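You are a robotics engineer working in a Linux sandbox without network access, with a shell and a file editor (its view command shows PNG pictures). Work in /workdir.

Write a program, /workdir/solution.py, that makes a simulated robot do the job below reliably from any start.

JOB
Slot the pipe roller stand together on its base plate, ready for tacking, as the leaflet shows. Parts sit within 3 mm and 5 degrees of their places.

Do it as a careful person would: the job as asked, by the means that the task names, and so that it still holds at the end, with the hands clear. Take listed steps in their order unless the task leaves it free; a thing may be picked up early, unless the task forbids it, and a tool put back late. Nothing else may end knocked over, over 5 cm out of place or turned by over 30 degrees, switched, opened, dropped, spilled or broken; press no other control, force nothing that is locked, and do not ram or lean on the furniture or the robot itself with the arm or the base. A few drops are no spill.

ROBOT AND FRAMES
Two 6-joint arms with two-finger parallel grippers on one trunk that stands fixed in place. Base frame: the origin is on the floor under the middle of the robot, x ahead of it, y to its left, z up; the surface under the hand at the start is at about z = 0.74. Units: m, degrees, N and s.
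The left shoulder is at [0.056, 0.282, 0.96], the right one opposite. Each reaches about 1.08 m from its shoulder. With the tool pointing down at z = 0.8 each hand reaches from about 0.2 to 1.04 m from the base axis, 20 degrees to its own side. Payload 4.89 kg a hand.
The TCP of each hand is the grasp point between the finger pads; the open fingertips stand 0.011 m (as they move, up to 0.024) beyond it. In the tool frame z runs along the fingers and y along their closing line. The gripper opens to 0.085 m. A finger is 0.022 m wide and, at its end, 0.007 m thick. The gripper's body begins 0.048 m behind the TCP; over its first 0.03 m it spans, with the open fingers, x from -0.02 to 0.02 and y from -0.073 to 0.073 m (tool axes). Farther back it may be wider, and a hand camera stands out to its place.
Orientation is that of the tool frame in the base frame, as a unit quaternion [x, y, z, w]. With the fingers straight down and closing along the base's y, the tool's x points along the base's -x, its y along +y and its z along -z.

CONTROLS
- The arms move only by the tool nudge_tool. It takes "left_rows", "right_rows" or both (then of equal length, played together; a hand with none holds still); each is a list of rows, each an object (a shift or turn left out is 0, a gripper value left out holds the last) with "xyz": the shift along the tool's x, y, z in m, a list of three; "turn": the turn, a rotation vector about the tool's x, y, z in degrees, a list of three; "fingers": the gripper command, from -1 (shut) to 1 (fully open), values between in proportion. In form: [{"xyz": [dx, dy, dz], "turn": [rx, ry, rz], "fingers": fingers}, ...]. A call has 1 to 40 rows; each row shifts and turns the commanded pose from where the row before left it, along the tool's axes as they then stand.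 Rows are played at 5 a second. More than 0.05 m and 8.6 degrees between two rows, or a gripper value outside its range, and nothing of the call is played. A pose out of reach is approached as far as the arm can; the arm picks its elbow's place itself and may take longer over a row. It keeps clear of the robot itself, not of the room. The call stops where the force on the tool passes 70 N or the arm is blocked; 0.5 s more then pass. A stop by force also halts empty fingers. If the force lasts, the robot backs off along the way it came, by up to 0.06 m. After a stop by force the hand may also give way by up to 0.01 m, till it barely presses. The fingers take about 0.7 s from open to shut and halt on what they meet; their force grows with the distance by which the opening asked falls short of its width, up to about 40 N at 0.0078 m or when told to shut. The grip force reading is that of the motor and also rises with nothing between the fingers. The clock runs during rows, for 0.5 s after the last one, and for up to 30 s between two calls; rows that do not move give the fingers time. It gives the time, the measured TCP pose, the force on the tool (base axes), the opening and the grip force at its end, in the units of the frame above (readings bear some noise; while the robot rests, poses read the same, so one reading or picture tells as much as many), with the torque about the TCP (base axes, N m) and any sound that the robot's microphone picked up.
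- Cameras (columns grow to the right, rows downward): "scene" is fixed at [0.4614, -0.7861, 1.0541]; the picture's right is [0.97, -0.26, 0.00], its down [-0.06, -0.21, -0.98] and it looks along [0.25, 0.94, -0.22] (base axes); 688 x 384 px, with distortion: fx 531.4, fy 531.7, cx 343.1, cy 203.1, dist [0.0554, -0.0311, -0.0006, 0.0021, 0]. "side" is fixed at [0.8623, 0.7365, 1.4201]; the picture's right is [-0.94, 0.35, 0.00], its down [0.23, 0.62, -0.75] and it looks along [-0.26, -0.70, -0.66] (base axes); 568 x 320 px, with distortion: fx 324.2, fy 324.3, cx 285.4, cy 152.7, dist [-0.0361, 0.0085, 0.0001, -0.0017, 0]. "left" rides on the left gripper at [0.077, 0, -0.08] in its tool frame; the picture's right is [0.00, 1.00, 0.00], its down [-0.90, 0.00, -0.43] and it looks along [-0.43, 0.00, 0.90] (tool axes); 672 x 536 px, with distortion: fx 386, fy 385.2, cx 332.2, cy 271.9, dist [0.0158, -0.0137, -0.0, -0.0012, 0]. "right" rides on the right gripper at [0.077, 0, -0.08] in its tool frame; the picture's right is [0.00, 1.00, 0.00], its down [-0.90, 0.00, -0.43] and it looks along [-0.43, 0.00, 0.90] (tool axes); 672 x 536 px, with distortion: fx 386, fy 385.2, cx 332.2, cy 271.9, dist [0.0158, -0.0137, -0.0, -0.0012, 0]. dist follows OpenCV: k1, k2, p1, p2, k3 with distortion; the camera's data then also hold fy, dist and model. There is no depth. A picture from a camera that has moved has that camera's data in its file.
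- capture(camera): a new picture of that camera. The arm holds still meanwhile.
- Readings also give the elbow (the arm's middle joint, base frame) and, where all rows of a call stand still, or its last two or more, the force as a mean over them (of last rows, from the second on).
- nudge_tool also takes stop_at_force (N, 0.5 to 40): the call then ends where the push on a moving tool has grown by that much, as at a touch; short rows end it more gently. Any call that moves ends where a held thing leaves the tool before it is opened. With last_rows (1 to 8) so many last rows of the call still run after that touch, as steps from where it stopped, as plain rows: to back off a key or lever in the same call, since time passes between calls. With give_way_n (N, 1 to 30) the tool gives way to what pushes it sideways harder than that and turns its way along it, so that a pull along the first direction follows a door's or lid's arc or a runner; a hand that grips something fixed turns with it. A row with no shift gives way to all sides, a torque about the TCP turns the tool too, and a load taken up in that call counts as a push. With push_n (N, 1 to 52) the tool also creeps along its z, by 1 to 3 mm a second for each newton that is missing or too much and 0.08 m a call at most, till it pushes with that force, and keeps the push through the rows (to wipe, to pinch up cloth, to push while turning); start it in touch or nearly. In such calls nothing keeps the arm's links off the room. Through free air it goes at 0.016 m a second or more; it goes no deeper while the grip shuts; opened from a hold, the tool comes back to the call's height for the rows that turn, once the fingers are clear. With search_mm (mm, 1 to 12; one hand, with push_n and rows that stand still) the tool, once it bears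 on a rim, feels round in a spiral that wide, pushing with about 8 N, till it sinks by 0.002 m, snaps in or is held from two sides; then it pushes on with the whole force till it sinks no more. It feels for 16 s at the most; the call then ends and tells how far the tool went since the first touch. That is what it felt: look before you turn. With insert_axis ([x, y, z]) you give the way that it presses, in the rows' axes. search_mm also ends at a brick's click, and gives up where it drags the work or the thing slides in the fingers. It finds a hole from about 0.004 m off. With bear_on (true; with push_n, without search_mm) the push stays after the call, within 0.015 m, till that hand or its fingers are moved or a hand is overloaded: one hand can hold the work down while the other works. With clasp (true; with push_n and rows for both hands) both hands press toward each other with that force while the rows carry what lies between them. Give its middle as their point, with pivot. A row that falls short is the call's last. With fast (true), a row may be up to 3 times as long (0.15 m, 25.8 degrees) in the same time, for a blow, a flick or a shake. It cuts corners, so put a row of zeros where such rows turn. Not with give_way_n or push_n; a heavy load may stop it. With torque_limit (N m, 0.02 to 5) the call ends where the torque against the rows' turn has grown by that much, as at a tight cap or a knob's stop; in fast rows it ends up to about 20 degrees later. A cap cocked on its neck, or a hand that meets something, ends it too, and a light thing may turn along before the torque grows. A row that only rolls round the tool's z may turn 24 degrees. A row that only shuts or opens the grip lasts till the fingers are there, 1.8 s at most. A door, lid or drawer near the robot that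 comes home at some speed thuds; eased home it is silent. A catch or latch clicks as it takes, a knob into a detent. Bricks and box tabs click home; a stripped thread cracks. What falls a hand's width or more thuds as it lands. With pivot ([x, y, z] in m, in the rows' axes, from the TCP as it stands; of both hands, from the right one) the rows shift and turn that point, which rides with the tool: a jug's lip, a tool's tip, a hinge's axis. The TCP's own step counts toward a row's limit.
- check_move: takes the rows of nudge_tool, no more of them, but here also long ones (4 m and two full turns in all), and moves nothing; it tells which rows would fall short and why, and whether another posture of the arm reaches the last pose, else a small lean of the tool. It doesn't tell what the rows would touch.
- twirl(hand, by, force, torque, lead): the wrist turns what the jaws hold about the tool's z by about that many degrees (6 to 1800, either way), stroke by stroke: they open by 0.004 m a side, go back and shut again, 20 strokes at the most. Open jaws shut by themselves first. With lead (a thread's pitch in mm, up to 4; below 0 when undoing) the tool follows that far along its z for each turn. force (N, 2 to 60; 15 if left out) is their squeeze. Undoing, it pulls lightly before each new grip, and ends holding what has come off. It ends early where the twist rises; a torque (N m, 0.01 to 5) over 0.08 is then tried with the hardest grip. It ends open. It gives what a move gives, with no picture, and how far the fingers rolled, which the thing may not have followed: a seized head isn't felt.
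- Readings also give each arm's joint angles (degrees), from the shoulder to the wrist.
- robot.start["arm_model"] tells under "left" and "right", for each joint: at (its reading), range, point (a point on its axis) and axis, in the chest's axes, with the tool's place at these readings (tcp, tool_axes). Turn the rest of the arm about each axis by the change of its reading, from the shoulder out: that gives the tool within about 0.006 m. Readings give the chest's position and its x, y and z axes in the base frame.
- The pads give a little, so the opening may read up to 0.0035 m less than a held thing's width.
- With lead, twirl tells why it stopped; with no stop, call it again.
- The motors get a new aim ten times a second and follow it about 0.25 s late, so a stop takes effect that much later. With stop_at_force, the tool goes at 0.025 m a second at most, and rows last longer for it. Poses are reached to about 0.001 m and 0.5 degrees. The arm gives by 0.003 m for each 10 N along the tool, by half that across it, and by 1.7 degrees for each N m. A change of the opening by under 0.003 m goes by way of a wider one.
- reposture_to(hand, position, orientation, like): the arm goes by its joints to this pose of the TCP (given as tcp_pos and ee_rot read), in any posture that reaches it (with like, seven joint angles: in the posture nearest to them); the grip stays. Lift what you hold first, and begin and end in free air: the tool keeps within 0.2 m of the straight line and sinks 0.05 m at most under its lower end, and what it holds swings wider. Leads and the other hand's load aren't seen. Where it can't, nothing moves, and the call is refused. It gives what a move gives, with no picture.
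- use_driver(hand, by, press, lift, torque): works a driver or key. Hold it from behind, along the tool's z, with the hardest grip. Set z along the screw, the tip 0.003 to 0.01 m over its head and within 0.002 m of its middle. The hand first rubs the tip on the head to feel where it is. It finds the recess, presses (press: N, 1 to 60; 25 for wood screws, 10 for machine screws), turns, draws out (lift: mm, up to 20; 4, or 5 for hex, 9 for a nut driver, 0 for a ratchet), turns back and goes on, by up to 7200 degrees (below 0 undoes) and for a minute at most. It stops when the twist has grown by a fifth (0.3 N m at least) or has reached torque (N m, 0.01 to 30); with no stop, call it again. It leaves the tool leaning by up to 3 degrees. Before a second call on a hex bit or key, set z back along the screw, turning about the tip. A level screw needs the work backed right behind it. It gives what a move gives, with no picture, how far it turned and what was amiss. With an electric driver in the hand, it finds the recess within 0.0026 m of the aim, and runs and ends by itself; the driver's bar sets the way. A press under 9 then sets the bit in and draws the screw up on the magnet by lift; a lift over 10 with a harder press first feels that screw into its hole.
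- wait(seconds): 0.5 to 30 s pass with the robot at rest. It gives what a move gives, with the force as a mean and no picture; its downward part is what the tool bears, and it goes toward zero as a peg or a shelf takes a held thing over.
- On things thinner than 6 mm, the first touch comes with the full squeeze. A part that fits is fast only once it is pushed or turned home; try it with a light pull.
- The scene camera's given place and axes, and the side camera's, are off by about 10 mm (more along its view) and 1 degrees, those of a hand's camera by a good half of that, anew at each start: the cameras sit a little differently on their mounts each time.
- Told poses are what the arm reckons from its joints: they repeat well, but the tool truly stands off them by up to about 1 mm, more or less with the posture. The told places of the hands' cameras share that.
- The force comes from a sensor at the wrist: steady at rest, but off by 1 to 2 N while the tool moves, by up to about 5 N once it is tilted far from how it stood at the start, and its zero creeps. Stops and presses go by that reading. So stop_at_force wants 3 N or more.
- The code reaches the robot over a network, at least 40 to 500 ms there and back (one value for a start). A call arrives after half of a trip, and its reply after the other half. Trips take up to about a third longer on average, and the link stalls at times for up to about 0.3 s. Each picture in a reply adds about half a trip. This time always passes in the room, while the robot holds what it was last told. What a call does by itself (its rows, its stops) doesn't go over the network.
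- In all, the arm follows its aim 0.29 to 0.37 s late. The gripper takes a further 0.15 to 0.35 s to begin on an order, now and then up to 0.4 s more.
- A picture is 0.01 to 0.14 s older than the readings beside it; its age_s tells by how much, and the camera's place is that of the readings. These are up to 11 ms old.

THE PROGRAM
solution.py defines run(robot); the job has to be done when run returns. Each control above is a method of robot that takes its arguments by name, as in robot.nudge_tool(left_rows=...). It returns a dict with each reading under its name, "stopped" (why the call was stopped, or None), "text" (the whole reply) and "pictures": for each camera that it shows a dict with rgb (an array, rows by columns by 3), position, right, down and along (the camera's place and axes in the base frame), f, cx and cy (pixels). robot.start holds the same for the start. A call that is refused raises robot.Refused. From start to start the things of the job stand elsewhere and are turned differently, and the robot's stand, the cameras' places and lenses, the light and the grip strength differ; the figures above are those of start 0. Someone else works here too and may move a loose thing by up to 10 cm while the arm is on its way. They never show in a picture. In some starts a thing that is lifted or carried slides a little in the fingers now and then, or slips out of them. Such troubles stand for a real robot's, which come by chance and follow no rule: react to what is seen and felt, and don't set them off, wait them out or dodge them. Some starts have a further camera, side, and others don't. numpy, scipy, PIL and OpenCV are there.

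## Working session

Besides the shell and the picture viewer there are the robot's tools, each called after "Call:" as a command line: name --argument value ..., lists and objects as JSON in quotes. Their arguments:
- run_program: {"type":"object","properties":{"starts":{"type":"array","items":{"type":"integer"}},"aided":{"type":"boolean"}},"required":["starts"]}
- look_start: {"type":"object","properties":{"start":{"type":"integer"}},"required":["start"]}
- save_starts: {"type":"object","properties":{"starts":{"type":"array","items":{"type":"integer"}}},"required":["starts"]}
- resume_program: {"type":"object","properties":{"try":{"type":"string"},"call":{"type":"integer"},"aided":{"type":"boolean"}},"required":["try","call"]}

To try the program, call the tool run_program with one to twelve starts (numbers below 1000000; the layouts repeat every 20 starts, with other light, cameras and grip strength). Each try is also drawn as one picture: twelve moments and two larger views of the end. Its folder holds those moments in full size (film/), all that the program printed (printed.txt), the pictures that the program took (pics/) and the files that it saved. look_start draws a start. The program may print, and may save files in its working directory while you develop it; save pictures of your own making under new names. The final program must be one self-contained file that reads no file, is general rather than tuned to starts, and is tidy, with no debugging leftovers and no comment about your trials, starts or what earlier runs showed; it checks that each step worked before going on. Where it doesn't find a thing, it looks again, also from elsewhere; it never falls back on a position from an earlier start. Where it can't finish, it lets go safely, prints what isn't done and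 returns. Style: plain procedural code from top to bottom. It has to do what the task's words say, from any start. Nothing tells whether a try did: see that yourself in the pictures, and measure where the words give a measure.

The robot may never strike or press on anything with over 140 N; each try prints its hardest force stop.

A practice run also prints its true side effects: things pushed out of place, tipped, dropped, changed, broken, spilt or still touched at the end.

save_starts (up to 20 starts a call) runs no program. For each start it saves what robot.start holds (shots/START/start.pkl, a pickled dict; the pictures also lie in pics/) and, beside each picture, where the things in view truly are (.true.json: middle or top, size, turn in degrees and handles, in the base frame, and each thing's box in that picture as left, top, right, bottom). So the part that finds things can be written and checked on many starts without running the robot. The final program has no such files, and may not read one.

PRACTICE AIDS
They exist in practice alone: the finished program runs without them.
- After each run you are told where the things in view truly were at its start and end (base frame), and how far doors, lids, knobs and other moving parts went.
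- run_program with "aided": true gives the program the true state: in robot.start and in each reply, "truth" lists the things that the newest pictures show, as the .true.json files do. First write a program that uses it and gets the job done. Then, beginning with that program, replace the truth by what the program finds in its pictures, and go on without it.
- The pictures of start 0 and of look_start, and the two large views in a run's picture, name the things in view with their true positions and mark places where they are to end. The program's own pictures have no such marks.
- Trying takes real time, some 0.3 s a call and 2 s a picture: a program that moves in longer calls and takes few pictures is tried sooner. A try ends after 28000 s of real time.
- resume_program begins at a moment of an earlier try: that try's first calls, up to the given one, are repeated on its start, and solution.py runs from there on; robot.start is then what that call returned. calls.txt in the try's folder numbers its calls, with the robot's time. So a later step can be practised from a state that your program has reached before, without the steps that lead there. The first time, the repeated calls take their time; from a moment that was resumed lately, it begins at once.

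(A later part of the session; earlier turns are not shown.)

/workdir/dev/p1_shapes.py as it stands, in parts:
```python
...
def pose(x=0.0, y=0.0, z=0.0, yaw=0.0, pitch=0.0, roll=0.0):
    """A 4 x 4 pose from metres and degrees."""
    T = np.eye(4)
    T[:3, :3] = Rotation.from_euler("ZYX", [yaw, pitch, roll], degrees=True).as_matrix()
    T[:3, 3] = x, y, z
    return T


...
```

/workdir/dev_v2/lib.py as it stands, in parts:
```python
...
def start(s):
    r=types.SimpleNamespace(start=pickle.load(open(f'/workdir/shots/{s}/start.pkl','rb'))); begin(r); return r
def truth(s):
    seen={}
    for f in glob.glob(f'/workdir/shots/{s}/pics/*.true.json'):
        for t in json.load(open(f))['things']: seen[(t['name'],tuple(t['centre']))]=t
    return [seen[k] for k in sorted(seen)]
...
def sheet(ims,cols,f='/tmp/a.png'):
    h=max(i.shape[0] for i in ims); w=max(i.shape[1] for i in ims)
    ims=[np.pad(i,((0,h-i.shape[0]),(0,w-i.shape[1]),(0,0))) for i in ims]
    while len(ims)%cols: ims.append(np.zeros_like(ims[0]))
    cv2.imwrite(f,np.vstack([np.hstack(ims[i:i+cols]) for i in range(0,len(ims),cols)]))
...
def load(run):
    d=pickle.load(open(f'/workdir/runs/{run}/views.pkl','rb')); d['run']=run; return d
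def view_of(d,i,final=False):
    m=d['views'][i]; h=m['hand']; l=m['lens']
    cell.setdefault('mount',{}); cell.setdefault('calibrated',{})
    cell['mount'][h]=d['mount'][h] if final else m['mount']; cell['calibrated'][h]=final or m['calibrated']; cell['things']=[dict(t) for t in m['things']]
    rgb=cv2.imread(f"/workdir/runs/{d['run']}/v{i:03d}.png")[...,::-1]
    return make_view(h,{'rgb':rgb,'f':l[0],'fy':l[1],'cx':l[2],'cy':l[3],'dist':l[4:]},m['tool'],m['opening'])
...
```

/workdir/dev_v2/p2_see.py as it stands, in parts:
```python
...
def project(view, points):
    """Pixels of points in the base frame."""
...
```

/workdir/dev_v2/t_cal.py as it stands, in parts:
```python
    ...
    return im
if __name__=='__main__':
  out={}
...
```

Call:
run_program --starts '[200,201,202,203,204,205,206,207]' --aided true

```text
start 200: the program ran to its end; ended at 2780 s after 848 calls; force stops 0; side effects: none; picture: runs/013_start200/film.png
truly, at the start (base frame, m): slotted base plate middle [0.669, 0.126, 0.744], turned 17.0 degrees; cross web middle [0.626, 0.35, 0.775], turned -90.0 degrees; cross web middle [0.668, 0.35, 0.775], turned -90.0 degrees; cross web middle [0.71, 0.35, 0.775], turned -90.0 degrees; notched side cheek middle [0.752, 0.35, 0.787], turned -90.0 degrees; notched side cheek middle [0.794, 0.35, 0.787], turned -90.0 degrees; orange roller middle [0.77, -0.199, 0.777], turned -90.0 degrees; loop handle middle [0.655, -0.175, 0.779], turned -90.0 degrees; orange roller middle [0.77, -0.309, 0.777], turned -90.0 degrees; loop handle middle [0.655, -0.23, 0.779], turned -90.0 degrees; coppered weld nut middle [0.757, -0.073, 0.747], turned -86.0 degrees; coppered weld nut middle [0.674, -0.023, 0.747], turned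 -108.0 degrees; coppered weld nut middle [0.584, -0.056, 0.747], turned 146.0 degrees; coppered weld nut middle [0.551, -0.16, 0.747], turned -69.0 degrees
truly, at the end (base frame, m): slotted base plate middle [0.669, 0.126, 0.744], turned 17.0 degrees; cross web middle [0.746, 0.15, 0.766], turned 107.0 degrees; cross web middle [0.593, 0.102, 0.766], turned 107.0 degrees; cross web middle [0.67, 0.126, 0.766], turned 107.0 degrees; notched side cheek middle [0.661, 0.153, 0.778], turned -162.0 degrees; notched side cheek middle [0.678, 0.099, 0.778], turned -162.0 degrees; orange roller middle [0.869, -0.047, 0.765], turned 63.0 degrees; loop handle middle [0.682, -0.011, 0.746], turned -11.0 degrees; orange roller middle [0.624, 0.111, 0.803], turned -163.0 degrees; loop handle middle [0.553, 0.089, 0.775], turned -163.0 degrees; coppered weld nut middle [0.757, -0.073, 0.747], turned -86.0 degrees; coppered weld nut middle [0.666, -0.065, 0.749], turned -100.0 degrees; coppered weld nut middle [0.584, -0.056, 0.747], turned 146.0 degrees; coppered weld nut middle [0.551, -0.16, 0.747], turned -69.0 degrees
Not done: 4 of the nuts not seated
Not done: 1 of the rollers not seated
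Not done: 1 of the handles not seated
t=2780 real=3553 views=303

start 201: the program ran to its end; ended at 1801 s after 629 calls; force stops 0; side effects: none; picture: runs/013_start201/film.png
truly, at the start (base frame, m): slotted base plate middle [0.804, 0.062, 0.744], turned 20.0 degrees; cross web middle [0.726, 0.35, 0.775], turned -90.0 degrees; cross web middle [0.768, 0.35, 0.775], turned -90.0 degrees; cross web middle [0.81, 0.35, 0.775], turned -90.0 degrees; notched side cheek middle [0.852, 0.35, 0.787], turned -90.0 degrees; notched side cheek middle [0.894, 0.35, 0.787], turned -90.0 degrees; orange roller middle [0.87, -0.199, 0.777], turned -90.0 degrees; loop handle middle [0.755, -0.175, 0.779], turned -90.0 degrees; orange roller middle [0.87, -0.309, 0.777], turned -90.0 degrees; loop handle middle [0.755, -0.23, 0.779], turned -90.0 degrees; coppered weld nut middle [0.932, -0.091, 0.747], turned -68.0 degrees; coppered weld nut middle [0.653, -0.373, 0.747], turned -37.0 degrees; coppered weld nut middle [0.825, -0.449, 0.747], turned 171.0 degrees; coppered weld nut middle [0.911, -0.378, 0.747], turned -150.0 degrees
truly, at the end (base frame, m): slotted base plate middle [0.802, 0.063, 0.744], turned 19.0 degrees; cross web middle [0.803, 0.063, 0.766], turned -71.0 degrees; cross web middle [0.727, 0.036, 0.766], turned -71.0 degrees; cross web middle [0.878, 0.09, 0.766], turned -71.0 degrees; notched side cheek middle [0.793, 0.09, 0.778], turned 19.0 degrees; notched side cheek middle [0.812, 0.037, 0.778], turned 19.0 degrees; orange roller middle [0.866, -0.26, 0.777], turned 90.0 degrees; loop handle middle [0.687, 0.023, 0.775], turned -161.0 degrees; orange roller middle [0.87, -0.31, 0.777], turned -90.0 degrees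; loop handle middle [0.757, -0.207, 0.758], turned 66.0 degrees; coppered weld nut middle [0.932, -0.091, 0.747], turned -68.0 degrees; coppered weld nut middle [0.653, -0.373, 0.747], turned -37.0 degrees; coppered weld nut middle [0.825, -0.449, 0.747], turned 171.0 degrees; coppered weld nut middle [0.911, -0.378, 0.747], turned -150.0 degrees
Not done: 4 of the nuts not seated
Not done: 2 of the rollers not seated
Not done: 1 of the handles not seated
t=1801 real=2514 views=219

start 202: the program ran to its end; ended at 1556 s after 572 calls; force stops 0; side effects: none; picture: runs/013_start202/film.png
truly, at the start (base frame, m): slotted base plate middle [0.779, 0.103, 0.744], turned -71.0 degrees; cross web middle [0.676, 0.4, 0.775], turned -90.0 degrees; cross web middle [0.718, 0.4, 0.775], turned -90.0 degrees; cross web middle [0.76, 0.4, 0.775], turned -90.0 degrees; notched side cheek middle [0.802, 0.4, 0.787], turned -90.0 degrees; notched side cheek middle [0.844, 0.4, 0.787], turned -90.0 degrees; orange roller middle [0.82, -0.149, 0.777], turned -90.0 degrees; loop handle middle [0.705, -0.125, 0.779], turned -90.0 degrees; orange roller middle [0.82, -0.259, 0.777], turned -90.0 degrees; loop handle middle [0.705, -0.18, 0.779], turned -90.0 degrees; coppered weld nut middle [0.809, 0.04, 0.755], turned -14.0 degrees; coppered weld nut middle [0.61, -0.284, 0.747], turned -132.0 degrees; coppered weld nut middle [0.938, -0.135, 0.747], turned -83.0 degrees; coppered weld nut middle [0.759, -0.051, 0.755], turned -33.0 degrees
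truly, at the end (base frame, m): slotted base plate middle [0.779, 0.103, 0.744], turned -71.0 degrees; cross web middle [0.778, 0.103, 0.766], turned -161.0 degrees; cross web middle [0.753, 0.178, 0.766], turned -161.0 degrees; cross web middle [0.804, 0.027, 0.766], turned -161.0 degrees; notched side cheek middle [0.752, 0.094, 0.778], turned -71.0 degrees; notched side cheek middle [0.805, 0.112, 0.779], turned -71.0 degrees; orange roller middle [0.792, 0.057, 0.803], turned -71.0 degrees; loop handle middle [0.538, -0.155, 0.746], turned -97.0 degrees; orange roller middle [0.762, 0.148, 0.803], turned -71.0 degrees; loop handle middle [0.819, -0.012, 0.775], turned -71.0 degrees; coppered weld nut middle [0.81, 0.04, 0.757], turned 19.0 degrees; coppered weld nut middle [0.61, -0.284, 0.747], turned -132.0 degrees; coppered weld nut middle [0.938, -0.135, 0.747], turned -83.0 degrees; coppered weld nut middle [0.759, -0.051, 0.755], turned -33.0 degrees
Not done: 4 of the nuts not seated
Not done: 1 of the handles not seated
t=1556 real=2177 views=183

start 203: the program ran to its end; ended at 1439 s after 508 calls; force stops 0; side effects: none; picture: runs/013_start203/film.png
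truly, at the start (base frame, m): slotted base plate middle [0.701, 0.067, 0.744], turned -98.0 degrees; cross web middle [0.676, 0.35, 0.775], turned -90.0 degrees; cross web middle [0.718, 0.35, 0.775], turned -90.0 degrees; cross web middle [0.76, 0.35, 0.775], turned -90.0 degrees; notched side cheek middle [0.802, 0.35, 0.787], turned -90.0 degrees; notched side cheek middle [0.844, 0.35, 0.787], turned -90.0 degrees; orange roller middle [0.82, -0.199, 0.777], turned -90.0 degrees; loop handle middle [0.705, -0.175, 0.779], turned -90.0 degrees; orange roller middle [0.82, -0.309, 0.777], turned -90.0 degrees; loop handle middle [0.705, -0.23, 0.779], turned -90.0 degrees; coppered weld nut middle [0.556, -0.269, 0.747], turned 131.0 degrees; coppered weld nut middle [0.812, -0.446, 0.747], turned 138.0 degrees; coppered weld nut middle [0.83, -0.128, 0.747], turned -31.0 degrees; coppered weld nut middle [0.898, -0.281, 0.747], turned -153.0 degrees
truly, at the end (base frame, m): slotted base plate middle [0.701, 0.067, 0.744], turned -98.0 degrees; cross web middle [0.701, 0.067, 0.766], turned -8.0 degrees; cross web middle [0.713, 0.146, 0.766], turned -8.0 degrees; cross web middle [0.69, -0.013, 0.766], turned -8.0 degrees; notched side cheek middle [0.729, 0.063, 0.778], turned 82.0 degrees; notched side cheek middle [0.673, 0.071, 0.778], turned 82.0 degrees; orange roller middle [0.708, 0.115, 0.803], turned -98.0 degrees; loop handle middle [0.737, -0.135, 0.753], turned 80.0 degrees; orange roller middle [0.694, 0.02, 0.803], turned -98.0 degrees; loop handle middle [0.704, -0.209, 0.758], turned 90.0 degrees; coppered weld nut middle [0.556, -0.269, 0.747], turned 131.0 degrees; coppered weld nut middle [0.812, -0.446, 0.747], turned 138.0 degrees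; coppered weld nut middle [0.83, -0.128, 0.747], turned -31.0 degrees; coppered weld nut middle [0.898, -0.281, 0.747], turned -153.0 degrees
Not done: 4 of the nuts not seated
Not done: 2 of the handles not seated
t=1439 real=1950 views=165

start 204: the program ran to its end; ended at 2412 s after 783 calls; force stops 1, the hardest at 70 N; side effects: none; picture: runs/013_start204/film.png
truly, at the start (base frame, m): slotted base plate middle [0.657, 0.009, 0.744], turned 90.0 degrees; cross web middle [0.626, 0.3, 0.775], turned -90.0 degrees; cross web middle [0.668, 0.3, 0.775], turned -90.0 degrees; cross web middle [0.71, 0.3, 0.775], turned -90.0 degrees; notched side cheek middle [0.752, 0.3, 0.787], turned -90.0 degrees; notched side cheek middle [0.794, 0.3, 0.787], turned -90.0 degrees; orange roller middle [0.77, -0.249, 0.777], turned -90.0 degrees; loop handle middle [0.655, -0.225, 0.779], turned -90.0 degrees; orange roller middle [0.77, -0.359, 0.777], turned -90.0 degrees; loop handle middle [0.655, -0.28, 0.779], turned -90.0 degrees; coppered weld nut middle [0.521, -0.119, 0.747], turned 122.0 degrees; coppered weld nut middle [0.557, -0.481, 0.747], turned 18.0 degrees; coppered weld nut middle [0.853, -0.479, 0.747], turned -47.0 degrees; coppered weld nut middle [0.502, -0.328, 0.747], turned 0.0 degrees
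truly, at the end (base frame, m): slotted base plate middle [0.657, 0.009, 0.744], turned 90.0 degrees; cross web middle [0.657, 0.089, 0.766], turned -180.0 degrees; cross web middle [0.687, 0.29, 0.779], turned -90.0 degrees; cross web middle [0.711, 0.3, 0.776], turned -90.0 degrees; notched side cheek middle [0.629, 0.009, 0.778], turned -90.0 degrees; notched side cheek middle [0.685, 0.009, 0.778], turned -90.0 degrees; orange roller middle [0.657, 0.057, 0.803], turned -90.0 degrees; loop handle middle [0.655, -0.225, 0.779], turned -90.0 degrees; orange roller middle [0.657, -0.039, 0.803], turned -90.0 degrees; loop handle middle [0.655, -0.208, 0.786], turned -90.0 degrees; coppered weld nut middle [0.521, -0.119, 0.747], turned 122.0 degrees; coppered weld nut middle [0.557, -0.481, 0.747], turned 18.0 degrees; coppered weld nut middle [0.853, -0.479, 0.747], turned -47.0 degrees; coppered weld nut middle [0.502, -0.328, 0.747], turned 0.0 degrees
Not done: 4 of the nuts not seated
Not done: 2 of the webs not seated
Not done: 2 of the handles not seated
t=2412 real=3249 views=261

start 205: the program ran to its end; ended at 4357 s after 1353 calls; force stops 0; side effects: none; picture: runs/013_start205/film.png
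truly, at the start (base frame, m): slotted base plate middle [0.789, 0.028, 0.744], turned -88.0 degrees; cross web middle [0.676, 0.3, 0.775], turned -90.0 degrees; cross web middle [0.718, 0.3, 0.775], turned -90.0 degrees; cross web middle [0.76, 0.3, 0.775], turned -90.0 degrees; notched side cheek middle [0.802, 0.3, 0.787], turned -90.0 degrees; notched side cheek middle [0.844, 0.3, 0.787], turned -90.0 degrees; orange roller middle [0.82, -0.249, 0.777], turned -90.0 degrees; loop handle middle [0.705, -0.225, 0.779], turned -90.0 degrees; orange roller middle [0.82, -0.359, 0.777], turned -90.0 degrees; loop handle middle [0.705, -0.28, 0.779], turned -90.0 degrees; coppered weld nut middle [0.857, -0.157, 0.747], turned 66.0 degrees; coppered weld nut middle [0.772, 0.019, 0.755], turned 52.0 degrees; coppered weld nut middle [0.773, -0.498, 0.747], turned 164.0 degrees; coppered weld nut middle [0.887, -0.323, 0.747], turned 112.0 degrees
truly, at the end (base frame, m): slotted base plate middle [0.787, 0.028, 0.744], turned -89.0 degrees; cross web middle [0.783, 0.109, 0.773], turned 1.0 degrees; cross web middle [0.718, 0.299, 0.775], turned -90.0 degrees; cross web middle [0.786, -0.053, 0.773], turned 179.0 degrees; notched side cheek middle [0.855, 0.03, 0.75], turned -88.0 degrees; notched side cheek middle [0.756, 0.028, 0.779], turned -89.0 degrees; orange roller middle [0.798, 0.036, 0.773], turned -86.0 degrees; loop handle middle [0.79, -0.093, 0.775], turned -89.0 degrees; orange roller middle [0.791, -0.021, 0.78], turned -57.0 degrees; loop handle middle [0.707, -0.314, 0.758], turned 85.0 degrees; coppered weld nut middle [0.857, -0.157, 0.747], turned 66.0 degrees; coppered weld nut middle [0.78, 0.067, 0.755], turned 34.0 degrees; coppered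 weld nut middle [0.76, -0.642, 0.747], turned 84.0 degrees; coppered weld nut middle [0.887, -0.323, 0.747], turned 112.0 degrees
Not done: 4 of the nuts not seated
Not done: 1 of the cheeks not seated
Not done: 3 of the webs not seated
Not done: 2 of the rollers not seated
Not done: 1 of the handles not seated
t=4356 real=6209 views=462

start 206: the program ran to its end; ended at 3624 s after 1168 calls; force stops 0; side effects: none; picture: runs/013_start206/film.png
truly, at the start (base frame, m): slotted base plate middle [0.611, 0.175, 0.744], turned -87.0 degrees; cross web middle [0.526, 0.45, 0.775], turned -90.0 degrees; cross web middle [0.568, 0.45, 0.775], turned -90.0 degrees; cross web middle [0.61, 0.45, 0.775], turned -90.0 degrees; notched side cheek middle [0.652, 0.45, 0.787], turned -90.0 degrees; notched side cheek middle [0.694, 0.45, 0.787], turned -90.0 degrees; orange roller middle [0.67, -0.099, 0.777], turned -90.0 degrees; loop handle middle [0.555, -0.075, 0.779], turned -90.0 degrees; orange roller middle [0.67, -0.209, 0.777], turned -90.0 degrees; loop handle middle [0.555, -0.13, 0.779], turned -90.0 degrees; coppered weld nut middle [0.419, 0.131, 0.747], turned -106.0 degrees; coppered weld nut middle [0.549, -0.359, 0.747], turned -138.0 degrees; coppered weld nut middle [0.46, -0.234, 0.747], turned 10.0 degrees; coppered weld nut middle [0.715, -0.005, 0.747], turned -6.0 degrees; roller stand leaflet middle [0.916, 0.139, 0.873], turned -103.0 degrees
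truly, at the end (base frame, m): slotted base plate middle [0.608, 0.175, 0.744], turned -87.0 degrees; cross web middle [0.526, 0.45, 0.775], turned -90.0 degrees; cross web middle [0.568, 0.45, 0.775], turned -90.0 degrees; cross web middle [0.606, 0.174, 0.773], turned -178.0 degrees; notched side cheek middle [0.688, 0.259, 0.75], turned -86.0 degrees; notched side cheek middle [0.577, 0.173, 0.779], turned -87.0 degrees; orange roller middle [0.61, 0.209, 0.78], turned -61.0 degrees; loop handle middle [0.602, 0.297, 0.775], turned -87.0 degrees; orange roller middle [0.613, 0.14, 0.78], turned -93.0 degrees; loop handle middle [0.678, 0.191, 0.758], turned 47.0 degrees; coppered weld nut middle [0.419, 0.131, 0.747], turned -106.0 degrees; coppered weld nut middle [0.549, -0.359, 0.747], turned -138.0 degrees; coppered weld nut middle [0.46, -0.234, 0.747], turned 10.0 degrees; coppered weld nut middle [0.715, -0.005, 0.747], turned -6.0 degrees
Not done: 4 of the nuts not seated
Not done: 1 of the cheeks not seated
Not done: 3 of the webs not seated
Not done: 2 of the rollers not seated
Not done: 1 of the handles not seated
t=3624 real=5670 views=406

start 207: the program ran to its end; ended at 2029 s after 710 calls; force stops 0; side effects: none; picture: runs/013_start207/film.png
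truly, at the start (base frame, m): slotted base plate middle [0.605, 0.059, 0.744], turned 3.0 degrees; cross web middle [0.576, 0.3, 0.775], turned -90.0 degrees; cross web middle [0.618, 0.3, 0.775], turned -90.0 degrees; cross web middle [0.66, 0.3, 0.775], turned -90.0 degrees; notched side cheek middle [0.702, 0.3, 0.787], turned -90.0 degrees; notched side cheek middle [0.744, 0.3, 0.787], turned -90.0 degrees; orange roller middle [0.72, -0.249, 0.777], turned -90.0 degrees; loop handle middle [0.605, -0.225, 0.779], turned -90.0 degrees; orange roller middle [0.72, -0.359, 0.777], turned -90.0 degrees; loop handle middle [0.605, -0.28, 0.779], turned -90.0 degrees; coppered weld nut middle [0.849, -0.141, 0.747], turned -7.0 degrees; coppered weld nut middle [0.682, -0.06, 0.747], turned 17.0 degrees; coppered weld nut middle [0.638, -0.131, 0.747], turned -158.0 degrees; coppered weld nut middle [0.635, -0.066, 0.747], turned -107.0 degrees
truly, at the end (base frame, m): slotted base plate middle [0.605, 0.059, 0.744], turned 3.0 degrees; cross web middle [0.636, 0.17, 0.765], turned 173.0 degrees; cross web middle [0.685, 0.064, 0.766], turned 93.0 degrees; cross web middle [0.605, 0.06, 0.766], turned 93.0 degrees; notched side cheek middle [0.606, 0.031, 0.778], turned -177.0 degrees; notched side cheek middle [0.604, 0.087, 0.778], turned -177.0 degrees; orange roller middle [0.634, -0.118, 0.765], turned 81.0 degrees; loop handle middle [0.483, 0.053, 0.775], turned -177.0 degrees; orange roller middle [0.558, 0.057, 0.803], turned -177.0 degrees; loop handle middle [0.727, 0.065, 0.775], turned -177.0 degrees; coppered weld nut middle [0.849, -0.141, 0.747], turned -7.0 degrees; coppered weld nut middle [0.682, -0.06, 0.747], turned 17.0 degrees; coppered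 weld nut middle [0.635, -0.151, 0.747], turned -159.0 degrees; coppered weld nut middle [0.675, -0.105, 0.747], turned -115.0 degrees
Not done: 4 of the nuts not seated
Not done: 1 of the webs not seated
Not done: 1 of the rollers not seated
t=2029 real=2382 views=242
```

```bash
cd /workdir/runs; cat > /tmp/ev.sh <<'E'
#!/bin/bash
grep -E "HARNESS|FIT_ALL|next_step|next_transfer|inspect_fallen|hand_over|review|left the tool|Traceback|grasp ==> False|place ==> False|pick ==> False|refused|70 N" /workdir/runs/$1/log.txt | sed -E 's/ +/ /g; s/np.float64//g; s/array//g; s/truth.*//; s/ \[[0-9.]+s\]//' | cut -c1-${2:-170}
E
chmod +x /tmp/ev.sh; /tmp/ev.sh 013_start200 | awk '$1<2300'
```

```text
 220.6 next_step seat cheek at [794.06 348.56 756.66] lean 0 -> [ 0. -28.] lean 0 left cost 0.5 tool lean 0/0 grip [ 0. 0. 42. 0. 180. 0.] w5
 252.7 HARNESS lets go of cheek at [776.5 311.8 909.7]
 321.3 inspect_fallen cheek v40 spot [789.9 273.09 769.24] ==> True (([771.58, 280.84, 768.47, 77.78, 54.38, 54.07]), (90.20341883330894)) best 0.84 
 321.3 next_step handover cheek at [771.58 280.84 768.47] lean 90 -> [-150.54 -83.27] lean 45 left cost 7.6 tool lean 0/45 grip [ -48. 8. 31. -0. 127. -127.] w75
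 348.3 next_transfer seat cheek at [549.88 -2.17 986.87] lean 46 -> [ 0. -28.] lean 0 right cost 0.2 tool lean 46/0 grip [ 0. 0. 42. 0. 180. 0.] w5
 367.3 hand_over ==> seat
 405.2 review ==> True seated cheek [ 0.08 -0.28 -0.15 -0.16 -0.04 -0.13] [0.86, 0.86, 0.44] [([0.678, 0.099, 0.778], -163.0, 0)]
 405.2 next_step seat cheek at [751.82 348.64 756.59] lean 0 -> [ 0. 28.] lean 0 left cost -0.2 tool lean 0/0 grip [ 0. 0. 42. 0. 180. 0.] w5
 465.4 review ==> True seated cheek [ 0.4 -0.31 -0.05 -0.24 -0.03 0. ] [0.87, 0.87, 0.44] [([0.661, 0.153, 0.778], -163.0, 0)]
 465.4 FIT_ALL cheek missing 0
 465.4 next_step seat web at [710.24 348.78 756.58] lean 0 -> [0. 0.] lean 0 left cost -0.0 tool lean 0/0 grip [ 0. 0. 40. 0. 180. 0.] w5
 488.4 HARNESS lets go of web at [707.1 338.8 910.3]
 549.1 inspect_fallen web v63 spot [707.06 338.74 890.21] ==> True (([791.63, 352.55, 768.73, -8. , -28.99, -91.14]), (26.926198667331448)) best 0.68 
 549.1 next_step seat web at [791.63 352.55 768.73] lean 27 -> [80. 0.] lean 0 left cost 0.2 tool lean 27/0 grip [ 0. 0. 40. 0. 180. 0.] w5
 598.2 grasp ==> False
 598.2 pick ==> False
 636.9 next_step seat web at [721.71 336.34 756.54] lean 1 -> [0. 0.] lean 0 left cost -0.1 tool lean 1/0 grip [ 0. 0. 40. 0. 180. 0.] w5
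 656.4 grasp ==> False
 656.4 pick ==> False
 720.5 inspect_fallen web v82 spot [648.14 323.11 743.51] ==> True (([752.11, 349.98, 766.93, -3.97, -32.53, -91.94]), (29.268903058473303)) best 0.78 
 720.5 next_step seat web at [752.11 349.98 766.93] lean 29 -> [80. 0.] lean 0 left cost 0.2 tool lean 29/0 grip [ 0. 0. 40. 0. 180. 0.] w5
 764.2 grasp ==> False
 764.2 pick ==> False
 828.2 inspect_fallen web v93 spot [729.7 334.31 768.85] ==> True (([710.1 , 337.28, 768.58, 73.38, 63.88, 63.29]), (90.65229937816791)) best 0.85 
 828.2 next_step handover web at [710.1 337.28 768.58] lean 91 -> [-150.03 -83.69] lean 45 left cost 8.1 tool lean 1/45 grip [ 32. 20. 22. -0. 127. -127.] w44
 854.7 next_transfer seat web at [548.42 0.99 990.55] lean 44 -> [0. 0.] lean 0 right cost 0.3 tool lean 44/0 grip [ 0. 0. 40. 0. 180. 0.] w5
 873.1 hand_over ==> seat
 914.8 review ==> True seated web [-0.35 0.3 -0.06 0.2 0.1 -0. ] [0.94, 0.94, 0.44] [([0.669, 0.126, 0.766], 107.0, 0)]
 914.8 next_step seat web at [625.86 349.43 756.53] lean 0 -> [80. 0.] lean 0 left cost -0.0 tool lean 0/0 grip [ 0. 0. 40. 0. 180. 0.] w5
 980.8 review ==> True seated web [ 0.36 0.42 -0.28 0.31 0.36 0.08] [0.95, 0.95, 0.48] [([0.746, 0.15, 0.766], 107.0, 0)]
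 980.8 next_step seat web at [667.67 349.11 756.56] lean 0 -> [-80. 0.] lean 0 left cost -0.0 tool lean 0/0 grip [ 0. 0. 40. 0. 180. 0.] w5
1041.7 review ==> True seated web [ 0.41 0.41 -0.32 0.06 0.09 0.02] [0.96, 0.95, 0.44] [([0.593, 0.102, 0.766], 107.0, 0)]
1041.7 FIT_ALL web missing 0
1041.7 next_step seat roller at [ 769.22 -198.55 776.73] lean 0 -> [-48. 0.] lean 0 right cost 1.1 tool lean 0/0 grip [ 0. 0. 12. 0. 180. 0.] w50
1074.5 HARNESS lets go of roller at [662.4 28.3 910.3]
1141.4 inspect_fallen roller v121 spot [662.47 28.28 918.36] ==> False best 0.32 
1162.3 inspect_fallen roller v124 spot [686.11 385.62 813.19] ==> False best 0.28 
1182.8 inspect_fallen roller v127 spot [724.53 383.36 816.03] ==> False best 0.30 
1182.8 next_step seat roller at [ 768.29 -308.77 776.75] lean 0 -> [-48. 0.] lean 0 right cost 1.1 tool lean 0/0 grip [ 0. 0. 12. 0. 180. 0.] w50
1247.2 review ==> True seated roller [ 0.4 0.9 -0.43 -0. -0.05 -0.05] [0.86, 0.86, 0.43] [([0.624, 0.111, 0.803], -163.0, 90)]
1247.2 next_step none
1312.6 inspect_fallen roller v142 spot [662.47 28.28 918.36] ==> False best 0.34 
1333.1 inspect_fallen roller v145 spot [638.61 103.64 802.53] ==> False best 0.36 
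1353.8 inspect_fallen roller v148 spot [679.84 290.27 824.77] ==> False best 0.31 
1353.8 next_step none
1416.9 inspect_fallen roller v158 spot [662.47 28.28 918.36] ==> False best 0.38 
1437.5 inspect_fallen roller v161 spot [733.69 394.8 810.62] ==> False best 0.28 
1459.0 inspect_fallen roller v164 spot [649.47 293.91 809.78] ==> False best 0.32 
1459.0 next_step none
1524.3 inspect_fallen roller v174 spot [662.47 28.28 918.36] ==> False best 0.37 
1545.4 inspect_fallen roller v177 spot [723.54 384.19 816.91] ==> False best 0.31 
1566.9 inspect_fallen roller v180 spot [648.19 386.12 813.99] ==> False best 0.29 
1566.9 next_step none
1633.0 inspect_fallen roller v190 spot [662.47 28.28 918.36] ==> False best 0.38 
1653.4 inspect_fallen roller v193 spot [637.83 101.79 800.25] ==> False best 0.33 
1674.0 inspect_fallen roller v196 spot [680.32 290.47 824.31] ==> False best 0.28 
1674.0 next_step none
1735.2 inspect_fallen roller v206 spot [662.47 28.28 918.36] ==> False best 0.36 
1755.7 inspect_fallen roller v209 spot [688.51 294.03 809.77] ==> False best 0.29 
1776.1 inspect_fallen roller v212 spot [645.35 295.14 818.76] ==> False best 0.33 
1776.1 FIT_ALL roller missing 1
1776.1 next_step seat handle at [ 654.95 -174.5 751.87] lean 0 -> [122. 0.] lean 0 left cost -0.3 tool lean 0/0 grip [ 0. 0. 61. 0. 180. 0.] w10
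1806.6 HARNESS lets go of handle at [736.4 33.6 910. ]
1868.5 inspect_fallen handle v223 spot [711.32 293.92 798.71] ==> True (([693.31, 323.41, 749.6 , 91.6 , -4.49, 6.21]), (91.6471319867615)) best 0.74 
1868.5 next_step seat handle at [ 655.6 -228.89 751.93] lean 1 -> [-122. 0.] lean 0 right cost -0.3 tool lean 1/0 grip [ 0. 0. 61. 0. 180. 0.] w10
1971.5 review ==> True seated handle [ 0.39 -0.08 0.47 0.29 -0.12 -0.9 ] [0.79, 0.79, 0.57] [([0.553, 0.089, 0.775], -163.0, 0)]
1971.5 next_step none
2039.5 inspect_fallen handle v238 spot [736.48 33.24 868.51] ==> False best 0.59 
2087.0 inspect_fallen handle v241 spot [771.69 294.52 767.74] ==> False best 0.56 
2134.5 inspect_fallen handle v244 spot [754.23 280.51 799.41] ==> True (([726.55, 323.22, 749.75, 92.47, -4.89, 10.32]), (92.4270209404299)) best 0.71 
2134.5 next_step none
2224.1 inspect_fallen handle v254 spot [1007.91 552.52 801.49] ==> False best 0.45 
2270.6 inspect_fallen handle v257 spot [785.18 394.54 749.54] ==> False best 0.59 
```

```bash
cd /workdir/runs; cat > /tmp/ev.sh <<'E'
#!/bin/bash
grep -E "HARNESS|FIT_ALL|next_step|inspect_fallen|hand_over|review|left the tool|Traceback|grasp ==> False|place ==> False|refused|70 N" /workdir/runs/$1/log.txt | sed -E 's/ +/ /g; s/np.float64//g; s/array//g; s/truth.*//; s/ \[[0-9.]+s\]//; s/\.[0-9]+([], ])/\1/g; s/ grip \[.*//; s/(review ==> \w+ (NOT )?\w+ \w+).*/\1/; s/next_step //; s/inspect_fallen/insp/; s/-> \[[^]]*\] lean [0-9]+ //' | cut -c1-${2:-130} | uniq -f1
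E
for s in 201 202 203; do echo == $s; /tmp/ev.sh 013_start$s; done
```

```text
== 201
 205 seat cheek at [893 350 756] lean 0 left cost 0 tool lean 0/0
 232 HARNESS lets go of cheek at [893 350 865]
 273 seat cheek at [851 349 756] lean 0 left cost 2 tool lean 10/10
 367 review ==> True seated cheek
 367 seat cheek at [894 344 756] lean 0 left cost -0 tool lean 0/0
 437 review ==> True seated cheek
 437 FIT_ALL cheek missing 0
 437 seat web at [767 349 756] lean 0 left cost -0 tool lean 0/0
 463 HARNESS lets go of web at [800 96 911. ]
 521 insp web v66 spot [792 164 749] ==> True (([773, 162, 748, 62, 75, 69]), (90.07393190767026)) best 0 
 521 handover web at [773 162 748] lean 90 left cost 8 tool lean 5/45
 563 hand_over ==> seat
 601 review ==> True seated web
 601 seat web at [725 350 756] lean 0 left cost -0 tool lean 0/0
 658 review ==> True seated web
 658 seat web at [809 350 756] lean 0 left cost 0 tool lean 0/0
 712 review ==> True seated web
 712 FIT_ALL web missing 0
 712 seat roller at [ 869 -199 776] lean 0 right cost 1 tool lean 0/0
 738 HARNESS lets go of roller at [ 869 -199 832]
 777 none
 975 FIT_ALL roller missing 2
 975 seat handle at [ 754 -230 751] lean 0 right cost -0 tool lean 0/0
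 994 HARNESS lets go of handle at [ 754 -230 868. ]
1058 insp handle v144 spot [888 306 743] ==> True (([874, 324, 750, 94, 6 , -5]), (94.30665310280072)) best 0 
1058 none
1135 insp handle v154 spot [ 750 -217 762] ==> True (([ 830, -128, 751, 58, -70, -56]), (86.97356501838215)) best 0 
1135 handover handle at [ 830 -128 751] lean 87 right cost 9 tool lean 15/45
1206 hand_over ==> seat
1239 review ==> True seated handle
1239 none
1290 insp handle v171 spot [ 757 -217 752] ==> False best 0 
1338 insp handle v174 spot [881 302 757] ==> False best 0 
1385 insp handle v177 spot [768 297 802] ==> False best 0 
1385 none
1471 insp handle v187 spot [891 304 745] ==> True (([834, 324, 754, 94, -10 , 12]), (94.7886577298967)) best 0 
1471 none
1549 insp handle v197 spot [ 751 -220 760] ==> False best 0 
1596 insp handle v200 spot [ 754 -230 826] ==> False best 0 
1644 insp handle v203 spot [852 84 802] ==> False best 0 
1644 none
1726 insp handle v213 spot [ 754 -230 826] ==> False best 0 
1774 insp handle v216 spot [1065 549 798] ==> True (([1159, 564, 828 , 13, -21 , -9]), (25.183406432024704)) best 0 
1774 FIT_ALL handle missing 1
== 202
 213 seat cheek at [802 400 756] lean 0 left cost 0 tool lean 0/0
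 244 HARNESS lets go of cheek at [802 354 909. ]
 362 insp cheek v52 spot [783 298 780] ==> True (([803, 298, 781, 82, -60, -83]), (90.28368093735676)) best 0 
 362 handover cheek at [803 298 781] lean 90 left cost 6 tool lean 19/45
 409 hand_over ==> seat
 444 review ==> True seated cheek
 444 seat cheek at [844 400 756] lean 0 left cost -0 tool lean 0/0
 497 review ==> True seated cheek
 497 FIT_ALL cheek missing 0
 497 seat web at [718 400 756] lean 0 left cost -0 tool lean 0/0
 521 HARNESS lets go of web at [746 222 909]
 577 insp web v75 spot [746 222 889] ==> True (([ 745, 222, 755, 0 , 0, -146]), (0.10086184125092332)) best 0 
 577 seat web at [745 222 755] lean 0 left cost -0 tool lean 0/0
 633 review ==> True seated web
 633 seat web at [675 400 756] lean 0 left cost -0 tool lean 0/0
 685 review ==> True seated web
 685 seat web at [759 400 756] lean 0 left cost 1 tool lean 0/0
 742 review ==> True seated web
 742 FIT_ALL web missing 0
 742 seat roller at [ 821. -148 776] lean 0 right cost 1 tool lean 16/16
 767 HARNESS lets go of roller at [ 817 -146 850]
 805 seat roller at [ 808 -149 776] lean 0 right cost 1 tool lean 16/16
 856 review ==> True seated roller
 856 seat roller at [ 820 -258 776] lean 0 right cost 1 tool lean 16/16
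 909 review ==> True seated roller
 909 FIT_ALL roller missing 0
 909 seat handle at [ 706 -123 752] lean 1 left cost -0 tool lean 1/0
 935 HARNESS lets go of handle at [ 708 -124 856]
 997 insp handle v119 spot [800 330 798 ] ==> True (([777, 374, 750, 93, 2, 2]), (93.12487405936879)) best 0 
 997 seat handle at [ 705 -180 752] lean 1 right cost -0 tool lean 1/0
1077 review ==> True seated handle
1077 none
1136 insp handle v134 spot [785 137 789] ==> True (([ 797 , 47, 754, 4, -38, -161]), (26.71848644556189)) best 0 
1136 none
1198 insp handle v144 spot [760 150 800] ==> True (([ 764, 144, 753, 5, -45, -154 ]), (32.66589349523157)) best 0 
1198 none
1281 insp handle v154 spot [800 329 799] ==> True (([742, 372, 760, 105, -18, 18]), (106.39473856704323)) best 0 
1281 none
1367 insp handle v164 spot [803 124 762] ==> True (([799, 32, 746, -1, 1, 18]), (2.3441524458553396)) best 0 
1367 none
1427 insp handle v174 spot [672 341 799] ==> False best 0 
1475 insp handle v177 spot [ 530 -163 750] ==> False best 0 
1522 insp handle v180 spot [761 150 800] ==> True (([ 764 , 143, 754, 10, -47. , -154]), (34.146834275713864)) best 0 
1522 FIT_ALL handle missing 1
== 203
 213 seat cheek at [803 350 756] lean 0 left cost 0 tool lean 0/0
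 248 HARNESS lets go of cheek at [694 116 910. ]
 313 insp cheek v40 spot [694 116 887] ==> True (([694, 116, 755, -0, -0, 53]), (0.21094926833162397)) best 0 
 313 seat cheek at [694 116 755] lean 0 left cost -0 tool lean 0/0
 368 review ==> True seated cheek
 368 seat cheek at [844 351 756] lean 0 left cost -0 tool lean 0/0
 425 review ==> True seated cheek
 425 FIT_ALL cheek missing 0
 425 seat web at [719 350 756] lean 0 left cost -0 tool lean 0/0
 446 HARNESS lets go of web at [718 350. 863. ]
 485 seat web at [718 347 756] lean 0 left cost -0 tool lean 0/0
 541 review ==> True seated web
 541 seat web at [676 350 756] lean 0 left cost -0 tool lean 0/0
 598 review ==> True seated web
 598 seat web at [760 350 756] lean 0 left cost -0 tool lean 0/0
 663 review ==> True seated web
 663 FIT_ALL web missing 0
 663 seat roller at [ 820 -198 776] lean 0 right cost 1 tool lean 0/0
 688 HARNESS lets go of roller at [ 820 -199 828]
 728 seat roller at [ 820 -309 776] lean 0 right cost 1 tool lean 0/0
 782 review ==> True seated roller
 782 seat roller at [ 815 -199 776] lean 0 right cost 1 tool lean 12/12
 836 review ==> True seated roller
 836 FIT_ALL roller missing 0
 836 seat handle at [ 705 -229 751] lean 0 right cost -0 tool lean 0/0
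 857 HARNESS lets go of handle at [ 704 -230 868]
 928 insp handle v102 spot [688 14 792] ==> True (([732, 85, 763, 43, -71, -67]), (78.20849293801238)) best 0 
 928 none
1017 insp handle v112 spot [730 82 767] ==> True (([675 , 54, 778, 39, 74, 36]), (82.96028033786808)) best 0 
1017 none
1099 insp handle v122 spot [704 118 803] ==> True (([712, 125 , 745, 2, 19, 169]), (13.338073716380288)) best 0 
1099 none
1162 insp handle v132 spot [688 14 792] ==> True (([722, 40, 757, 69, -57, -99]), (76.47997303039939)) best 0 
1162 none
1246 insp handle v142 spot [731 81 763] ==> True (([710 , 121, 763, 2, 24, 169]), (16.175973397912667)) best 0 
1246 none
1334 insp handle v152 spot [705 117 803] ==> True (([696, 28, 747, 0, 19, 170]), (13.167601015225069)) best 0 
1334 none
1402 insp handle v162 spot [688 16 798] ==> True (([706 , 34 , 760, -14, 20, 163]), (17.37095088234926)) best 0 
1402 FIT_ALL handle missing 2
```

```bash
cd /workdir/runs; for s in 204 205 206 207; do echo == $s; /tmp/ev.sh 013_start$s 110 | awk '/FIT_ALL/{n=0} {n++} n<=13' | grep -v "review ==> True seated"; done
```

```text
== 204
 201 seat cheek at [751 300 756] lean 0 left cost 0 tool lean 0/0
 225 HARNESS lets go of cheek at [751 300 840]
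 265 seat cheek at [794 300 756] lean 0 left cost 0 tool lean 0/0
 322 seat cheek at [751 300 756] lean 0 left cost -0 tool lean 0/0
 373 FIT_ALL cheek missing 0
 373 seat web at [668 300 756] lean 0 left cost -0 tool lean 0/0
 396 HARNESS lets go of web at [667 288 909]
 454 insp web v60 spot [688 289 780 ] ==> True (([671, 289, 770, 45, 45, 81]), (58.77248136419367)) best 0 
 454 seat web at [626 300 756] lean 1 left cost -0 tool lean 1/0
 511 handover web at [671 289 770] lean 59 left cost 11 tool lean 31/45
 526 #229 left {} p [678 322. 805] F [-1, -0, 0] w 0 stopped in row 1 (left hand): the force on the tool passe
 532 grasp ==> False
 590 insp web v76 spot [686 289 783] ==> True (([671, 290, 769 , 45, 45, 81]), (58.90369255648121)) best 0 
 590 handover web at [671 290 769 ] lean 59 left cost 12 tool lean 23/37
 609 grasp ==> False
 672 insp web v87 spot [687 290 781] ==> True (([671, 289, 770 , 45, 45, 81]), (58.64726632167666)) best 0 
 978 FIT_ALL web missing 2
 978 seat roller at [ 770 -248 776] lean 0 right cost -0 tool lean 0/0
1012 HARNESS lets go of roller at [ 710 -138 909]
1070 insp roller v141 spot [ 700 -164 785] ==> True (([ 700 , -164, 764, 0, 0. , 171]), (0.004518840425566606)
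1070 seat roller at [ 770. -359 776] lean 0 right cost -0 tool lean 0/0
1124 seat roller at [ 700 -164 764] lean 0 right cost 6 tool lean 20/20
1175 FIT_ALL roller missing 0
1175 seat handle at [ 654 -279 751] lean 0 right cost -0 tool lean 0/0
1199 HARNESS lets go of handle at [ 655 -208. 909]
1262 insp handle v162 spot [785 255 749] ==> True (([734, 272, 760 , 105, -7, 5]), (105.5073443287324)) best 0
1262 seat handle at [ 654 -223 751] lean 1 right cost -0 tool lean 1/0
1312 grasp ==> False
1369 insp handle v173 spot [1007 501 801] ==> False best 0 
1418 insp handle v176 spot [ 654 -224 771] ==> False best 0 
1466 insp handle v179 spot [754 346 798] ==> False best 0 
1466 seat handle at [ 652 -222 751] lean 2 right cost -0 tool lean 2/0
1516 grasp ==> False
1571 insp handle v190 spot [ 654 -224 771] ==> False best 0 
1618 insp handle v193 spot [783 254 754] ==> True (([734, 273. , 760, 102, -6, 6]), (102.75120935082853)) best
2376 FIT_ALL handle missing 2
== 205
 230 seat cheek at [802 301 756] lean 0 left cost 0 tool lean 0/0
 262 HARNESS lets go of cheek at [816 30 909]
 327 insp cheek v40 spot [845 30 748] ==> True (([824, 30, 750, 68, 70, 70]), (89.72298706400808)) best 0 
 327 seat cheek at [845 301 756] lean 0 left cost 0 tool lean 0/0
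 396 none
 487 insp cheek v63 spot [768 367 741] ==> False best 0 
 534 insp cheek v66 spot [816 30 887] ==> True (([824, 30, 750, 68 , 70, 70]), (89.51420643495187)) best 0 
 534 none
 594 insp cheek v76 spot [844 30 749] ==> True (([824, 30, 751, 68, 70, 70]), (89.81901074011952)) best 0 
 594 none
 658 insp cheek v86 spot [844 30 749] ==> True (([824, 30, 750. , 68, 70 , 70]), (89.37187586992539)) best 0 
 658 none
 859 FIT_ALL cheek missing 1
 859 seat web at [718 300 756] lean 0 left cost -0 tool lean 0/0
 879 HARNESS lets go of web at [718 301 829]
 923 seat web at [676 301 756] lean 0 left cost -0 tool lean 0/0
1022 review ==> True NOT SEATED web
1022 seat web at [786 110. 755] lean 6 left cost -0 tool lean 4/10
1120 place ==> False
1202 seat web at [760 301 756] lean 0 left cost -0 tool lean 0/0
1311 place ==> False
1393 insp web v167 spot [760 300 776] ==> False best 0 
1442 insp web v170 spot [ 487 -627. 742] ==> False best 0 
1489 insp web v173 spot [ 478 -592 787] ==> False best 0 
1489 seat web at [718 299 756] lean 0 left cost -0 tool lean 0/0
2283 FIT_ALL web missing 3
2283 seat roller at [ 819 -358 776] lean 0 right cost -0 tool lean 0/0
2337 HARNESS lets go of roller at [ 811 -263 910]
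2401 insp roller v251 spot [ 811 -263 918] ==> False best 0 
2423 insp roller v254 spot [787 239 823] ==> False best 0 
2443 insp roller v257 spot [786 339 809] ==> False best 0 
2443 seat roller at [ 819 -250 776] lean 0 right cost -0 tool lean 0/0
2508 review ==> False NOT SEATED roller
2597 insp roller v278 spot [ 760 -607 783] ==> True (([ 760, -606, 764, -0 , 0, 175]), (0.5209435854574489)) b
2597 seat roller at [ 760 -606 764] lean 1 right cost -0 tool lean 1/0
2704 place ==> False
2785 insp roller v295 spot [ 760 -606 784] ==> True (([ 760, -605, 764, -0, 0, 174]), (0.45573365751738787)) b
2785 seat roller at [ 760 -605 764] lean 0 right cost -0 tool lean 0/0
3224 FIT_ALL roller missing 2
3224 seat handle at [ 705 -279 751] lean 0 right cost -0 tool lean 0/0
3255 HARNESS lets go of handle at [ 706 -275 910]
3344 insp handle v368 spot [ 707 -275 868] ==> False best 0 
3391 insp handle v371 spot [ 700 -308 764] ==> False best 0 
3438 insp handle v374 spot [ 703 -308 759] ==> True (([ 736, -317, 748, 72, -69, -69]), (91.512903217668)) bes
3438 seat handle at [ 702 -224 751] lean 1 right cost -0 tool lean 1/0
3517 none
3577 insp handle v389 spot [736 363 753] ==> False best 0 
3623 insp handle v392 spot [ 704 -306 758] ==> False best 0 
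3668 insp handle v395 spot [734 235 755 ] ==> False best 0 
3668 none
4320 FIT_ALL handle missing 1
== 206
 206 seat cheek at [651 450 756] lean 0 left cost 0 tool lean 0/0
 237 HARNESS lets go of cheek at [643 290 908]
 355 insp cheek v52 spot [ 702 -170 742] ==> False best 0 
 403 insp cheek v55 spot [643 290 887] ==> False best 0 
 449 insp cheek v58 spot [622 389 745] ==> False best 0 
 449 seat cheek at [694 449 756] lean 0 left cost -0 tool lean 0/0
 528 none
 579 insp cheek v73 spot [622 384 743] ==> False best 0 
 625 insp cheek v76 spot [643 290 887] ==> False best 0 
 671 insp cheek v79 spot [605 381 769 ] ==> False best 0 
 671 none
 759 insp cheek v89 spot [ 702 -171 743] ==> False best 0 
1450 FIT_ALL cheek missing 1
1450 seat web at [609 449 756] lean 0 left cost -0 tool lean 0/0
1501 HARNESS lets go of web at [609 449 866. ]
1594 seat web at [609 456 756] lean 0 left cost -0 tool lean 0/0
1650 review ==> True NOT SEATED web
1650 seat web at [605 253 754] lean 6 left cost -0 tool lean 4/10
1743 review ==> True NOT SEATED web
1743 seat web at [609 174 754] lean 6 left cost -0 tool lean 4/10
1864 review ==> True NOT SEATED web
1864 seat web at [609 175 754] lean 6 left cost -0 tool lean 4/10
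1981 review ==> True NOT SEATED web
1981 seat web at [608 174 754] lean 6 left cost -0 tool lean 4/10
2093 review ==> True NOT SEATED web
2347 FIT_ALL web missing 3
2347 seat roller at [ 669 -209 776] lean 0 right cost 0 tool lean 0/0
2373 HARNESS lets go of roller at [ 669 -208 848]
2409 seat roller at [ 672 -210 776] lean 0 right cost 0 tool lean 0/0
2462 review ==> False NOT SEATED roller
2522 insp roller v261 spot [611 127 822] ==> True (([ 616, 124, 780, -38 , 0, -169 ]), (25.34289517682711)) be
2522 seat roller at [616 124 780] lean 25 left cost 2 tool lean 15/10
2576 review ==> False NOT SEATED roller
2629 insp roller v276 spot [611 127 823] ==> True (([615, 128, 779 , 42, 0, 174]), (27.179728982663086)) best 
2629 seat roller at [669 -99 776 ] lean 0 left cost 0 tool lean 0/0
2683 review ==> False NOT SEATED roller
2738 insp roller v291 spot [605 223 826] ==> True (([608, 226 , 780, 52, 0, 171 ]), (34.04855461487626)) best 
2738 seat roller at [608 226 780] lean 34 left cost 3 tool lean 36/12
3013 FIT_ALL roller missing 2
3013 seat handle at [ 553 -130 751 ] lean 0 left cost -0 tool lean 0/0
3040 HARNESS lets go of handle at [592 211 909]
3096 insp handle v342 spot [673 186 755] ==> False best 0 
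3142 insp handle v345 spot [592 211 868] ==> True (([659, 172, 746, 32, 88, 106]), (77.48204774671017)) best 0
3142 seat handle at [554 -75 751 ] lean 0 left cost -0 tool lean 0/0
3218 none
3270 insp handle v360 spot [672 383 754] ==> True (([635, 423, 757, 101, -7, 6]), (101.57070228226688)) best 0
3270 none
3351 insp handle v370 spot [611 384 803] ==> True (([547, 424 , 749, 92, 2, -0]), (92.47565586285191)) best 0 
3351 none
3406 insp handle v380 spot [673 186 753] ==> False best 0 
3588 FIT_ALL handle missing 1
== 207
 222 seat cheek at [701 300 756] lean 0 left cost 0 tool lean 0/0
 256 HARNESS lets go of cheek at [651 194. 909]
 325 insp cheek v40 spot [624 158 760] ==> True (([ 636, 143, 757, 39, -98, -113]), (83.76753473817651)) best 
 325 handover cheek at [636 143 757] lean 84 right cost 10 tool lean 8/45
 378 hand_over ==> seat
 415 seat cheek at [743 300 756 ] lean 0 left cost -0 tool lean 0/0
 470 FIT_ALL cheek missing 0
 470 seat web at [575 300 756] lean 0 left cost 0 tool lean 0/0
 498 HARNESS lets go of web at [635 169 910]
 537 seat web at [617 300 756] lean 0 left cost 0 tool lean 0/0
 601 seat web at [574 303 756] lean 0 left cost 0 tool lean 0/0
 623 grasp ==> False
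 685 insp web v76 spot [579 303 776] ==> True (([688, 296, 764, 26, -3, -86]), (23.835771404983756)) best 0 
 685 none
 755 seat web at [573 284 756] lean 2 left cost 0 tool lean 2/0
 777 grasp ==> False
 815 seat web at [573 300 756] lean 0 left cost 0 tool lean 0/0
 838 grasp ==> False
1006 FIT_ALL web missing 1
1006 seat roller at [ 720 -248 776] lean 0 right cost -0 tool lean 0/0
1039 HARNESS lets go of roller at [584 3 909]
1109 insp roller v125 spot [585 3 918] ==> False best 0 
1129 insp roller v128 spot [678 252 811] ==> False best 0 
1150 insp roller v131 spot [678 353 811] ==> False best 0 
1150 seat roller at [ 719 -359 777] lean 0 right cost -0 tool lean 0/0
1216 none
1280 insp roller v146 spot [585 3 918] ==> False best 0 
1301 insp roller v149 spot [677 341 818] ==> False best 0 
1322 insp roller v152 spot [640 342 814] ==> False best 0 
1322 none
1753 FIT_ALL roller missing 1
1753 seat handle at [ 604 -279 752] lean 0 right cost -0 tool lean 0/0
1788 HARNESS lets go of handle at [ 546 -119 909]
1848 insp handle v227 spot [ 546 -119 868] ==> True (([ 545, -119, 747, -0, 0, 137]), (0.08544962881016838)) b
1848 seat handle at [ 603 -222 752] lean 2 right cost -0 tool lean 2/0
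1962 seat handle at [ 545 -119 747] lean 0 left cost -0 tool lean 0/0
2021 FIT_ALL handle missing 0
```

```bash
cd /workdir/dev; cat > cases.py <<'E'
from lib import *
import re
def cases(runs):
    out=[]
    for run in runs:
        d=load(run)
        for l in open(f'/workdir/runs/{run}/log.txt'):
            m=re.search(r'inspect_fallen (\w+) v(\d+) spot \[([^]]*)\]',l)
            if not m: continue
            kind,i,spot=m[1],int(m[2]),np.array(m[3].split(),float)/1000
            known=[t['pose'] for t in d['views'][i]['things'] if t['kind']==kind]
            off={'web':.0185,'cheek':.0305,'handle':.0265,'roller':0}[kind]
            seen={}
            for j in range(max(0,i-13),i+3):
                if d['views'][j]['t']>d['views'][i]['t']-160:
                    for t in d['views'][j]['truth'] or []:
                        if kind in t['name']: seen[tuple(t['centre'])]=t
            tr=[t for t in seen.values() if all(np.linalg.norm((K@pose(z=off))[:3,3]-t['centre'])>.012 for K in known)]
            out.append(dict(run=run,d=d,kind=kind,i=i,spot=spot,truth=tr,off=off))
    return out
if __name__=='__main__':
    cs=cases([f'013_start{s}' for s in range(200,208)]); print(len(cs))
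    done=set(); ims=[]
    for c in cs:
        for t in c['truth']:
            key=(c['run'],c['kind'],tuple(np.round(np.array(t['centre'][:2])/.01)))
            if key in done or np.linalg.norm(np.array(t['centre'][:2])-c['spot'][:2])>.12: continue
            done.add(key); start(0); v=view_of(c['d'],c['i']+1)
            u=project(v,np.array([t['centre']]))[0].astype(int)
            im=np.pad(np.clip(v['image'][...,::-1]*1.2,0,255).astype(np.uint8),((300,300),(300,300),(0,0)))[u[1]+160:u[1]+440,u[0]+160:u[0]+440].copy()
            if im.shape!=(280,280,3): continue
            cv2.putText(im,f"{c['run'][-3:]} v{c['i']} {c['kind']} t{t['tilt']}",(3,14),0,.5,(0,255,0),1); ims.append(im)
    sheet(ims,7); print(len(ims))
E
python cases.py
```

```text
185
49
```

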